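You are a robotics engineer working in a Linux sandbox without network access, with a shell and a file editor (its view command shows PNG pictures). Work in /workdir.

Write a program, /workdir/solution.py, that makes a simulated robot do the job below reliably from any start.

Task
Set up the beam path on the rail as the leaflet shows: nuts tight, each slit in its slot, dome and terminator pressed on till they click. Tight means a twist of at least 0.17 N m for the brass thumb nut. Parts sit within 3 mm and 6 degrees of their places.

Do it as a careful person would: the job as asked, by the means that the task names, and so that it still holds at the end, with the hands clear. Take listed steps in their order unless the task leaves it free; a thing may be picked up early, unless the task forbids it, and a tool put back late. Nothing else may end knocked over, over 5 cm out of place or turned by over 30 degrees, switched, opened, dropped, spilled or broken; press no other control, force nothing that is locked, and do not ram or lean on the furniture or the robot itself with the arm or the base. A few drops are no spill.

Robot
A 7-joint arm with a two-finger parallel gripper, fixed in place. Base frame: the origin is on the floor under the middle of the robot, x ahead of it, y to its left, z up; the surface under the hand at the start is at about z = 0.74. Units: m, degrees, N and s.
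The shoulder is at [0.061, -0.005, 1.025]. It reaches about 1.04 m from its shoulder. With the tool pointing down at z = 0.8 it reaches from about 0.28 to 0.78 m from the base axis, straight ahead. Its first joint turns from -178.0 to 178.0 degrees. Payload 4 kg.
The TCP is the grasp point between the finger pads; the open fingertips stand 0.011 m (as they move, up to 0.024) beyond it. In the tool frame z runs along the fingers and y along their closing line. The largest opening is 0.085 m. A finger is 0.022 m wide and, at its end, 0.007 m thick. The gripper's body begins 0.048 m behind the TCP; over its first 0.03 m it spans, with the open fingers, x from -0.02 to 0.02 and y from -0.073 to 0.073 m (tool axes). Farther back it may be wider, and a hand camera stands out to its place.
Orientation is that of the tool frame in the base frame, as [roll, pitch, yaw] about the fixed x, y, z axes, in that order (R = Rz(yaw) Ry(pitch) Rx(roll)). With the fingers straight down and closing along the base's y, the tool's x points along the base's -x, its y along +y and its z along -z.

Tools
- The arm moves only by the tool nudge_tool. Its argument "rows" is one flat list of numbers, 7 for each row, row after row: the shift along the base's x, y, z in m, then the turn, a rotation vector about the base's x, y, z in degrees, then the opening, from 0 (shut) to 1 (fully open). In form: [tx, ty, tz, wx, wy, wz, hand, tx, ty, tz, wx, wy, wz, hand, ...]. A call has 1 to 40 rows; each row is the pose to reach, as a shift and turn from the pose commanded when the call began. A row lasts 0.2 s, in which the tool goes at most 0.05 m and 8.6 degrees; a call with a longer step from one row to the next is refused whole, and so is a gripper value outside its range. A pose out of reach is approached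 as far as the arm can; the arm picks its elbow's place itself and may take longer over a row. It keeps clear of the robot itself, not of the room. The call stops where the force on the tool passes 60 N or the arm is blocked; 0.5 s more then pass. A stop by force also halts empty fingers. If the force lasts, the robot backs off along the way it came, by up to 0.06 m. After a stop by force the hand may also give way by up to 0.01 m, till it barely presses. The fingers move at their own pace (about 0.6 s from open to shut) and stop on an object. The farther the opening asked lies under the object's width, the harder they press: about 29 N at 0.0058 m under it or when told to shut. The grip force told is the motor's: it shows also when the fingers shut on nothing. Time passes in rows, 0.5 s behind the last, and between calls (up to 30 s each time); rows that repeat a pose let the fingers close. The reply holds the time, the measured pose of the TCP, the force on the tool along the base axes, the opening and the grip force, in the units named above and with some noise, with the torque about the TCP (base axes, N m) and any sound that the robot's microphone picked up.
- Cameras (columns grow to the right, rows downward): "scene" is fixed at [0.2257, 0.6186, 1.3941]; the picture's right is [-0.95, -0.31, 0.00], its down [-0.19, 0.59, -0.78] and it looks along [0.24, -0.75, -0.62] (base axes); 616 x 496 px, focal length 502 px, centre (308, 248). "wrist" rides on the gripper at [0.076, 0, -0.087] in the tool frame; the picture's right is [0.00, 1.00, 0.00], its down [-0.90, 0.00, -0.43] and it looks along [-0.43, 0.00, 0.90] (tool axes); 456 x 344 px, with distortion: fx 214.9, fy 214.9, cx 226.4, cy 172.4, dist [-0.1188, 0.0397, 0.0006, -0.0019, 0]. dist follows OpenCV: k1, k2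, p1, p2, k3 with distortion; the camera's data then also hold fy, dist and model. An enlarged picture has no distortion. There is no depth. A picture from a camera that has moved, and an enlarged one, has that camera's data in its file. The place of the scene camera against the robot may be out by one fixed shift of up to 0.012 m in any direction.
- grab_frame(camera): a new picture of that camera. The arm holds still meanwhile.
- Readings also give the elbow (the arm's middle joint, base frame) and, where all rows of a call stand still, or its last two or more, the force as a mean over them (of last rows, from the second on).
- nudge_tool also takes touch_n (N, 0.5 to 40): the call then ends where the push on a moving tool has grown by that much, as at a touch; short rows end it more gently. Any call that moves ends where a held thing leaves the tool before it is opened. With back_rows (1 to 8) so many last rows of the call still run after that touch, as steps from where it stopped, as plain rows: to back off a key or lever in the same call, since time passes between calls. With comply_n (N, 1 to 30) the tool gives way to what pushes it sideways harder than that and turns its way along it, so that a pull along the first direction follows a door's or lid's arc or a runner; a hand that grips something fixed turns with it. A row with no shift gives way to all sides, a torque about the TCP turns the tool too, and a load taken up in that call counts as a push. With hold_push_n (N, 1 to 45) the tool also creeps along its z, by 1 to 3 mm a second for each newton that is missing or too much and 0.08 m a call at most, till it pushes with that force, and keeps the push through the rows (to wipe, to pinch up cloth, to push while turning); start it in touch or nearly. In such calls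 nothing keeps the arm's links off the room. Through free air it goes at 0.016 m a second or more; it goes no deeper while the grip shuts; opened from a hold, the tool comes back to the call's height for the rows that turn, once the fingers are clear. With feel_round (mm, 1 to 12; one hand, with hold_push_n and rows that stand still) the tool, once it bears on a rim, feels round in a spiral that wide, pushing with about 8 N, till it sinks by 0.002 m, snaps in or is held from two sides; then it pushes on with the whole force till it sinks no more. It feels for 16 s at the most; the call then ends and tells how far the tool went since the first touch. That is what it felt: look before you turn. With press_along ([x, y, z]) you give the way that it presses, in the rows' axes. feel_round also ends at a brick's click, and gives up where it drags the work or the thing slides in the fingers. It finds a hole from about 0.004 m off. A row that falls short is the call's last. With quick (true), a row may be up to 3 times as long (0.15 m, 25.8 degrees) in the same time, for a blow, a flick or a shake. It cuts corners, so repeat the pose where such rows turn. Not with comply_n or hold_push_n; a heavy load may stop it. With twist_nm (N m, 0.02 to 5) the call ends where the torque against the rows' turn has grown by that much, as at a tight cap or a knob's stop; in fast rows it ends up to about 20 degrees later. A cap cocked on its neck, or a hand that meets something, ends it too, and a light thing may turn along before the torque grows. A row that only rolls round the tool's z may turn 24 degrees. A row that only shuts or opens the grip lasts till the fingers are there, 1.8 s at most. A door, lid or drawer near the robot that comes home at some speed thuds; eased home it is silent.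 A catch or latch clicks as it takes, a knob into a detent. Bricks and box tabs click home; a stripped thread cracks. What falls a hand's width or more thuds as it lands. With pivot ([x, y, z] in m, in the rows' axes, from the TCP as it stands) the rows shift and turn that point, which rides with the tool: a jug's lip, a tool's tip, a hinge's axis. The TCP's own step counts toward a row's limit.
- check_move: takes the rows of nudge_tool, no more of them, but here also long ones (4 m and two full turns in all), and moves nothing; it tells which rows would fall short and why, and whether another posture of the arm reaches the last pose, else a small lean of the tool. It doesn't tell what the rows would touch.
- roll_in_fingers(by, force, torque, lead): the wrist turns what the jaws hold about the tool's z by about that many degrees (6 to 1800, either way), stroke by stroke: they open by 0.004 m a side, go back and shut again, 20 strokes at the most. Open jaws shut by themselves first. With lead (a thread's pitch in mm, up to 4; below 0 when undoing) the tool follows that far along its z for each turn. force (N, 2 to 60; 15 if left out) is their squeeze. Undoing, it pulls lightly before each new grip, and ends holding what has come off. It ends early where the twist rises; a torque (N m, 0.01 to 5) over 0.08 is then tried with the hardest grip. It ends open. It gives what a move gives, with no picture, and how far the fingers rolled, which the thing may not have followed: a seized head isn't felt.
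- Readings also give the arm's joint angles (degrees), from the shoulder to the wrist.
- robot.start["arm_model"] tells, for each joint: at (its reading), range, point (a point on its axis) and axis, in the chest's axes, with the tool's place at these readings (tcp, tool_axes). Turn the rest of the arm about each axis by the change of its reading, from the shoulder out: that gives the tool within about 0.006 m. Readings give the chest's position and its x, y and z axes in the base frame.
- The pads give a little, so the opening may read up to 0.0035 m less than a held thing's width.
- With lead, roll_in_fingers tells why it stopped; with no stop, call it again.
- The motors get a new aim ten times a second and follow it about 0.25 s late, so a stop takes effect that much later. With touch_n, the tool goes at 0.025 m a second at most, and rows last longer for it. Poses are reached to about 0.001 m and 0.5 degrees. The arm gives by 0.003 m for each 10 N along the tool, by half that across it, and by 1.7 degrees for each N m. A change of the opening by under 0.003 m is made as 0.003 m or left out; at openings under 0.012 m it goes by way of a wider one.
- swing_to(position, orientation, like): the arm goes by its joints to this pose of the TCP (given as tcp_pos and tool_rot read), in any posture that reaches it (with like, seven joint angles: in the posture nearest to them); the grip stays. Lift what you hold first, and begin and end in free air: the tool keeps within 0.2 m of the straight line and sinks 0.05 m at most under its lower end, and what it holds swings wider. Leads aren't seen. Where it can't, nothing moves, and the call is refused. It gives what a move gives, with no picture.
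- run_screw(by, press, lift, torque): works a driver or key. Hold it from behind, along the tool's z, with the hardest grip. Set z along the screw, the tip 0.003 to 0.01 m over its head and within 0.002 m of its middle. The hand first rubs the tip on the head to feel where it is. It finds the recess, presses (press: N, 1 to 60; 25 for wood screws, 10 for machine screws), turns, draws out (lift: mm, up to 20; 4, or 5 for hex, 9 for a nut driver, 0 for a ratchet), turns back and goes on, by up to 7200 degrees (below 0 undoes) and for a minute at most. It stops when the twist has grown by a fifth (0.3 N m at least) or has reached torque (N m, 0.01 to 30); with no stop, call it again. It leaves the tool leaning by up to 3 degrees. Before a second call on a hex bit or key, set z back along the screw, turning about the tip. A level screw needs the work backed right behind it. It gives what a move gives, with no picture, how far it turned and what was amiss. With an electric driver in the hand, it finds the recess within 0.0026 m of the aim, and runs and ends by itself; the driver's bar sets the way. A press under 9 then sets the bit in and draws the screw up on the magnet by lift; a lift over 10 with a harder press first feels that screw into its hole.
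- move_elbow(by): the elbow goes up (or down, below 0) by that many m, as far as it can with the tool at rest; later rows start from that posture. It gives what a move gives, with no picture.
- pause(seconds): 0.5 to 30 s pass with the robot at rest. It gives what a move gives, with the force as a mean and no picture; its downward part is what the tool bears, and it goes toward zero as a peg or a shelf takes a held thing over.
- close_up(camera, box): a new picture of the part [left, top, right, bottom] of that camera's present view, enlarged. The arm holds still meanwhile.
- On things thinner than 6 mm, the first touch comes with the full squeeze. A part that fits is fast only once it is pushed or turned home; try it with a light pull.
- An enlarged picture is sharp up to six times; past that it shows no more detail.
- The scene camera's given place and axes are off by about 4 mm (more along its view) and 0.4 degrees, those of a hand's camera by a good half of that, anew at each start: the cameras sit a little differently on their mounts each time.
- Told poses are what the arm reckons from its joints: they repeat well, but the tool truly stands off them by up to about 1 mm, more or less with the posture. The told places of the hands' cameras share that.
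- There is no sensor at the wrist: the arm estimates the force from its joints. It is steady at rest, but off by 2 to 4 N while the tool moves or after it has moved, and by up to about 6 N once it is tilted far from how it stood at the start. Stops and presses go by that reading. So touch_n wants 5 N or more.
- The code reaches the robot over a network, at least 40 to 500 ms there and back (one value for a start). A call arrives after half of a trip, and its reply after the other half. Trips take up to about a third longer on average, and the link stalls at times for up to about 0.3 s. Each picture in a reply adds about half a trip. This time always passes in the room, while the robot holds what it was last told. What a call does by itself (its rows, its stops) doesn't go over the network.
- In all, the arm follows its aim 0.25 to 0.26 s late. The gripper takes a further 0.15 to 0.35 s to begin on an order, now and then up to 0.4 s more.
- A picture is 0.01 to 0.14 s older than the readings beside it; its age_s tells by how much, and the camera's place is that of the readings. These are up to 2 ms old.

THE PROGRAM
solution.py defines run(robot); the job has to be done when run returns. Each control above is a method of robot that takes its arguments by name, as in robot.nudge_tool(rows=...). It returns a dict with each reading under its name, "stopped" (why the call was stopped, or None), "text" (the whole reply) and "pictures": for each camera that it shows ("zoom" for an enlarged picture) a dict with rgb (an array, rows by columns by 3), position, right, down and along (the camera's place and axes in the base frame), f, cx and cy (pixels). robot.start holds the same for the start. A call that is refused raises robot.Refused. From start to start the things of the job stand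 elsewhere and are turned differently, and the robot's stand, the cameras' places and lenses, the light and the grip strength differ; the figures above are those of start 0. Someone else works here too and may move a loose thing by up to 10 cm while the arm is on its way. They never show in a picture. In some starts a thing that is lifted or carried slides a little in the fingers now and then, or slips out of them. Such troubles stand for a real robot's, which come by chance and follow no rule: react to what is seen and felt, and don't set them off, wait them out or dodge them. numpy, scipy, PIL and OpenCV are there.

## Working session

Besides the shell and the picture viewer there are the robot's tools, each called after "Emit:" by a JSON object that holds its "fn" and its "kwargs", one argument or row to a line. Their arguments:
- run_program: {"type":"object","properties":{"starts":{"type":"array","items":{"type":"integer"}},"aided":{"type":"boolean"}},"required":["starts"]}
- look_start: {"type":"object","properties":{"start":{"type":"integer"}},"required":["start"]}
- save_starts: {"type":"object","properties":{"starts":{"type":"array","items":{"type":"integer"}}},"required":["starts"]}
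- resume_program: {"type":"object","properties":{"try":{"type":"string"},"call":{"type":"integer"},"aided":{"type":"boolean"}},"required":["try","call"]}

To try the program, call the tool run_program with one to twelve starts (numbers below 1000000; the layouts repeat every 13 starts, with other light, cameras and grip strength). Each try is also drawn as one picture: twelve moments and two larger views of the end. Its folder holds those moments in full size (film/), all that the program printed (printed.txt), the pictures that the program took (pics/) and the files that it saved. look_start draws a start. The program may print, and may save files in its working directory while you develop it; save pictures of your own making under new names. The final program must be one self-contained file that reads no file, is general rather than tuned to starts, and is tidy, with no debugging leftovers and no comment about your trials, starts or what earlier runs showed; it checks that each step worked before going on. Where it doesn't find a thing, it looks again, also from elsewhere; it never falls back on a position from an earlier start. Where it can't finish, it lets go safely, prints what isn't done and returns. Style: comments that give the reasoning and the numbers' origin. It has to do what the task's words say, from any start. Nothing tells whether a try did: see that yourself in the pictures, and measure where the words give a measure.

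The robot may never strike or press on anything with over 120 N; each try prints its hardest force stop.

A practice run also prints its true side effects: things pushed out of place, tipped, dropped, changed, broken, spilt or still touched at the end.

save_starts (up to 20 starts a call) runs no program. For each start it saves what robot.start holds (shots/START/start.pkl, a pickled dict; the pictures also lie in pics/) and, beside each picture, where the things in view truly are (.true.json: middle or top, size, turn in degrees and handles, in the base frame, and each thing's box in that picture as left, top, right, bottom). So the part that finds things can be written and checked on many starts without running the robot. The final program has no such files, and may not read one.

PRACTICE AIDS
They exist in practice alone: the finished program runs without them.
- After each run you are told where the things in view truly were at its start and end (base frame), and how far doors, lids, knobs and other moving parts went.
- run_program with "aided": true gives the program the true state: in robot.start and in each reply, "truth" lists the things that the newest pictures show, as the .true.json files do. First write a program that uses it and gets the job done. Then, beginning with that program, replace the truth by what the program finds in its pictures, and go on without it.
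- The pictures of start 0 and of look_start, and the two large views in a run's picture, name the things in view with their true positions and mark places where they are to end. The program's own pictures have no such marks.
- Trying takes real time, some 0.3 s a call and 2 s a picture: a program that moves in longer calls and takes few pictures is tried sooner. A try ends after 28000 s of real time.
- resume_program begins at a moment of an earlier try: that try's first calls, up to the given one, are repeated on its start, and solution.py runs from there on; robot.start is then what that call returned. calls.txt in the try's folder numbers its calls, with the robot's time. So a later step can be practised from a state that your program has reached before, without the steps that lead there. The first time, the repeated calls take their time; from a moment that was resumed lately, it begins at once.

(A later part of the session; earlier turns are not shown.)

Emit:
{"fn": "run_program", "kwargs": {
  "starts": [77,78,79,80]
}}

```text
start 77: the program ran to its end; ended at 1715 s after 630 calls; force stops 0; side effects: none; picture: runs/039_start77/film.png
truly, at the start (base frame, m): alignment rail middle [0.429, -0.159, 0.788], turned -86.0 degrees; silver slit holder middle [0.338, 0.215, 0.772], turned -91.0 degrees; sample stage middle [0.345, 0.112, 0.762], turned -91.0 degrees; teal slit holder middle [0.488, 0.213, 0.772], turned -91.0 degrees; strip detector middle [0.486, 0.109, 0.783], turned -91.0 degrees; brass scatter screen middle [0.43, 0.162, 0.774], turned -91.0 degrees; orange foil cassette middle [0.497, -0.484, 0.748], turned 173.0 degrees; red divergence slit middle [0.509, -0.43, 0.744], turned -45.0 degrees; yellow beam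 mask middle [0.336, -0.616, 0.771], turned 12.0 degrees; blue guard slit middle [0.521, -0.551, 0.763], turned 63.0 degrees; green receiving slit middle [0.402, -0.614, 0.771], turned -37.0 degrees; white beta filter middle [0.405, -0.521, 0.771], turned 174.0 degrees; purple attenuator middle [0.537, -0.488, 0.744], turned -91.0 degrees; orange foil cassette middle [0.483, -0.457, 0.763], turned -80.0 degrees; pink powder mount middle [0.324, -0.444, 0.755], turned 15.0 degrees; brass thumb nut middle [0.271, -0.445, 0.755], turned 90.0 degrees
truly, at the end (base frame, m): alignment rail middle [0.429, -0.159, 0.788], turned -86.0 degrees; silver slit holder middle [0.425, -0.056, 0.784], turned -86.0 degrees; sample stage middle [0.44, -0.152, 0.774], turned -86.0 degrees; teal slit holder middle [0.438, -0.25, 0.784], turned -86.0 degrees; strip detector middle [0.444, -0.342, 0.795], turned -86.0 degrees; brass scatter screen middle [0.465, -0.151, 0.794], turned -86.0 degrees; orange foil cassette middle [0.455, -0.283, 0.803], turned -86.0 degrees; red divergence slit middle [0.439, -0.047, 0.803], turned 94.0 degrees; yellow beam mask middle [0.441, -0.07, 0.803], turned -87.0 degrees; blue guard slit middle [0.442, -0.094, 0.803], turned 94.0 degrees; green receiving slit middle [0.451, -0.21, 0.803], turned -86.0 degrees; white beta filter middle [0.452, -0.234, 0.803], turned 93.0 degrees; purple attenuator middle [0.453, -0.258, 0.803], turned -85.0 degrees; orange foil cassette middle [0.437, -0.022, 0.803], turned -86.0 degrees; pink powder mount middle [0.447, -0.151, 0.791], turned -55.0 degrees; brass thumb nut middle [0.381, -0.06, 0.775], turned -168.0 degrees
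Trying again: the stage part is not as it was.
The beam path is set up.

start 78: the program ran to its end; ended at 1774 s after 660 calls; force stops 0; side effects: none; picture: runs/039_start78/film.png
truly, at the start (base frame, m): alignment rail middle [0.577, -0.126, 0.788], turned -94.0 degrees; silver slit holder middle [0.43, 0.26, 0.772], turned -90.0 degrees; sample stage middle [0.439, 0.157, 0.762], turned -90.0 degrees; teal slit holder middle [0.58, 0.26, 0.772], turned -90.0 degrees; strip detector middle [0.58, 0.156, 0.783], turned -90.0 degrees; brass scatter screen middle [0.523, 0.208, 0.774], turned -90.0 degrees; orange foil cassette middle [0.573, -0.379, 0.763], turned 19.0 degrees; red divergence slit middle [0.59, -0.487, 0.755], turned -125.0 degrees; yellow beam mask middle [0.502, -0.559, 0.771], turned -111.0 degrees; blue guard slit middle [0.651, -0.422, 0.763], turned -134.0 degrees; green receiving slit middle [0.549, -0.564, 0.771], turned -172.0 degrees; white beta filter middle [0.609, -0.435, 0.763], turned 134.0 degrees; purple attenuator middle [0.477, -0.49, 0.774], turned -90.0 degrees; orange foil cassette middle [0.477, -0.45, 0.774], turned -90.0 degrees; pink powder mount middle [0.441, -0.355, 0.751], turned -71.0 degrees; brass thumb nut middle [0.331, -0.424, 0.749], turned -72.0 degrees
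truly, at the end (base frame, m): alignment rail middle [0.577, -0.126, 0.788], turned -94.0 degrees; silver slit holder middle [0.587, -0.023, 0.784], turned -94.0 degrees; sample stage middle [0.59, -0.12, 0.774], turned -94.0 degrees; teal slit holder middle [0.574, -0.217, 0.784], turned -94.0 degrees; strip detector middle [0.568, -0.309, 0.795], turned -94.0 degrees; brass scatter screen middle [0.614, -0.122, 0.794], turned -94.0 degrees; orange foil cassette middle [0.587, -0.251, 0.803], turned 86.0 degrees; red divergence slit middle [0.603, -0.015, 0.803], turned -94.0 degrees; yellow beam mask middle [0.601, -0.039, 0.803], turned 86.0 degrees; blue guard slit middle [0.6, -0.063, 0.803], turned -94.0 degrees; green receiving slit middle [0.593, -0.18, 0.803], turned 85.0 degrees; white beta filter middle [0.591, -0.203, 0.803], turned 85.0 degrees; purple attenuator middle [0.589, -0.226, 0.803], turned -94.0 degrees; orange foil cassette middle [0.604, 0.009, 0.803], turned -94.0 degrees; pink powder mount middle [0.596, -0.121, 0.791], turned 30.0 degrees; brass thumb nut middle [0.525, -0.303, 0.775], turned -20.0 degrees
Trying again: the stage part slipped out of the fingers.
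Trying again: the red part slipped out of the fingers.
Trying again: the powder part slipped out of the fingers.
The beam path is set up.

start 79: the program ran to its end; ended at 1831 s after 649 calls; force stops 0; side effects: none; picture: runs/039_start79/film.png
truly, at the start (base frame, m): alignment rail middle [0.457, 0.513, 0.788], turned -41.0 degrees; silver slit holder middle [0.085, 0.665, 0.772], turned -45.0 degrees; sample stage middle [0.164, 0.598, 0.762], turned -45.0 degrees; teal slit holder middle [0.187, 0.811, 0.772], turned -142.0 degrees; strip detector middle [0.264, 0.697, 0.783], turned -45.0 degrees; brass scatter screen middle [0.187, 0.694, 0.774], turned -45.0 degrees; orange foil cassette middle [0.675, 0.306, 0.748], turned 107.0 degrees; red divergence slit middle [0.743, 0.264, 0.763], turned -10.0 degrees; yellow beam mask middle [0.655, 0.117, 0.771], turned -157.0 degrees; blue guard slit middle [0.564, 0.245, 0.771], turned -154.0 degrees; green receiving slit middle [0.748, 0.113, 0.744], turned 70.0 degrees; white beta filter middle [0.702, 0.231, 0.76], turned 45.0 degrees; purple attenuator middle [0.648, 0.168, 0.774], turned -45.0 degrees; orange foil cassette middle [0.707, 0.299, 0.763], turned -42.0 degrees; pink powder mount middle [0.486, 0.253, 0.747], turned -72.0 degrees; brass thumb nut middle [0.481, 0.182, 0.749], turned 78.0 degrees
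truly, at the end (base frame, m): alignment rail middle [0.457, 0.513, 0.788], turned -41.0 degrees; silver slit holder middle [0.381, 0.583, 0.784], turned -41.0 degrees; sample stage middle [0.46, 0.526, 0.774], turned -42.0 degrees; teal slit holder middle [0.527, 0.455, 0.784], turned -41.0 degrees; strip detector middle [0.597, 0.394, 0.795], turned -41.0 degrees; brass scatter screen middle [0.187, 0.693, 0.774], turned -45.0 degrees; orange foil cassette middle [0.562, 0.444, 0.803], turned -42.0 degrees; red divergence slit middle [0.385, 0.6, 0.803], turned 139.0 degrees; yellow beam mask middle [0.403, 0.585, 0.803], turned -41.0 degrees; blue guard slit middle [0.42, 0.569, 0.803], turned -41.0 degrees; green receiving slit middle [0.508, 0.491, 0.803], turned 138.0 degrees; white beta filter middle [0.525, 0.476, 0.803], turned -41.0 degrees; purple attenuator middle [0.543, 0.461, 0.803], turned -41.0 degrees; orange foil cassette middle [0.366, 0.616, 0.803], turned -42.0 degrees; pink powder mount middle [0.465, 0.53, 0.791], turned -36.0 degrees; brass thumb nut middle [0.499, 0.422, 0.775], turned -105.0 degrees
Trying again: the nut part slipped out of the fingers.
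Trying again: the orange part slipped out of the fingers.
Trying again: no free way leads to the next pose.
Trying again: no free way leads to the next pose.
Trying again: no free way leads to the next pose.
Trying again: no free way leads to the next pose.
Trying again: no free way leads to the next pose.
Trying again: no free way leads to the next pose.
Trying again: no free way leads to the next pose.
Trying again: no free way leads to the next pose.
Trying again: no free way leads to the next pose.
Trying again: no free way leads to the next pose.
Trying again: no free way leads to the next pose.
Trying again: no free way leads to the next pose.
Trying again: no free way leads to the next pose.
Trying again: no free way leads to the next pose.
Trying again: no free way leads to the next pose.
Trying again: no free way leads to the next pose.
Trying again: no free way leads to the next pose.
Trying again: no free way leads to the next pose.
Trying again: no free way leads to the next pose.
Stopped: the dome part on the rail could not be mounted.
Not done: the dome part on the rail.
Not done: the screen part on the stage.
Not done: the terminator part on the detector.

start 80: the program ran to its end; ended at 1641 s after 613 calls; force stops 0; side effects: none; picture: runs/039_start80/film.png
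truly, at the start (base frame, m): alignment rail middle [0.504, -0.11, 0.788], turned -92.0 degrees; silver slit holder middle [0.382, 0.267, 0.772], turned -86.0 degrees; sample stage middle [0.399, 0.165, 0.762], turned -86.0 degrees; teal slit holder middle [0.532, 0.279, 0.772], turned -86.0 degrees; strip detector middle [0.539, 0.175, 0.783], turned -86.0 degrees; brass scatter screen middle [0.479, 0.222, 0.774], turned -86.0 degrees; orange foil cassette middle [0.603, -0.416, 0.763], turned -80.0 degrees; red divergence slit middle [0.562, -0.469, 0.763], turned 86.0 degrees; yellow beam mask middle [0.283, -0.357, 0.763], turned 117.0 degrees; blue guard slit middle [0.504, -0.374, 0.771], turned 35.0 degrees; green receiving slit middle [0.383, -0.565, 0.771], turned -66.0 degrees; white beta filter middle [0.549, -0.496, 0.763], turned 78.0 degrees; purple attenuator middle [0.538, -0.432, 0.763], turned 161.0 degrees; orange foil cassette middle [0.427, -0.45, 0.774], turned -90.0 degrees; pink powder mount middle [0.376, -0.387, 0.755], turned 165.0 degrees; brass thumb nut middle [0.293, -0.394, 0.755], turned -85.0 degrees
truly, at the end (base frame, m): alignment rail middle [0.504, -0.11, 0.788], turned -92.0 degrees; silver slit holder middle [0.51, -0.008, 0.784], turned -92.0 degrees; sample stage middle [0.516, -0.105, 0.774], turned -92.0 degrees; teal slit holder middle [0.504, -0.202, 0.784], turned -92.0 degrees; strip detector middle [0.501, -0.294, 0.795], turned -92.0 degrees; brass scatter screen middle [0.541, -0.106, 0.794], turned -92.0 degrees; orange foil cassette middle [0.518, -0.236, 0.803], turned -93.0 degrees; red divergence slit middle [0.526, 0.0, 0.803], turned 88.0 degrees; yellow beam mask middle [0.525, -0.023, 0.803],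 turned 88.0 degrees; blue guard slit middle [0.524, -0.047, 0.803], turned -92.0 degrees; green receiving slit middle [0.521, -0.164, 0.803], turned -92.0 degrees; white beta filter middle [0.519, -0.188, 0.803], turned 88.0 degrees; purple attenuator middle [0.519, -0.211, 0.803], turned 88.0 degrees; orange foil cassette middle [0.527, 0.025, 0.803], turned -91.0 degrees; pink powder mount middle [0.522, -0.106, 0.791], turned -152.0 degrees; brass thumb nut middle [0.464, -0.104, 0.775], turned -94.0 degrees
Trying again: the rail is not where it was.
The beam path is set up.
```

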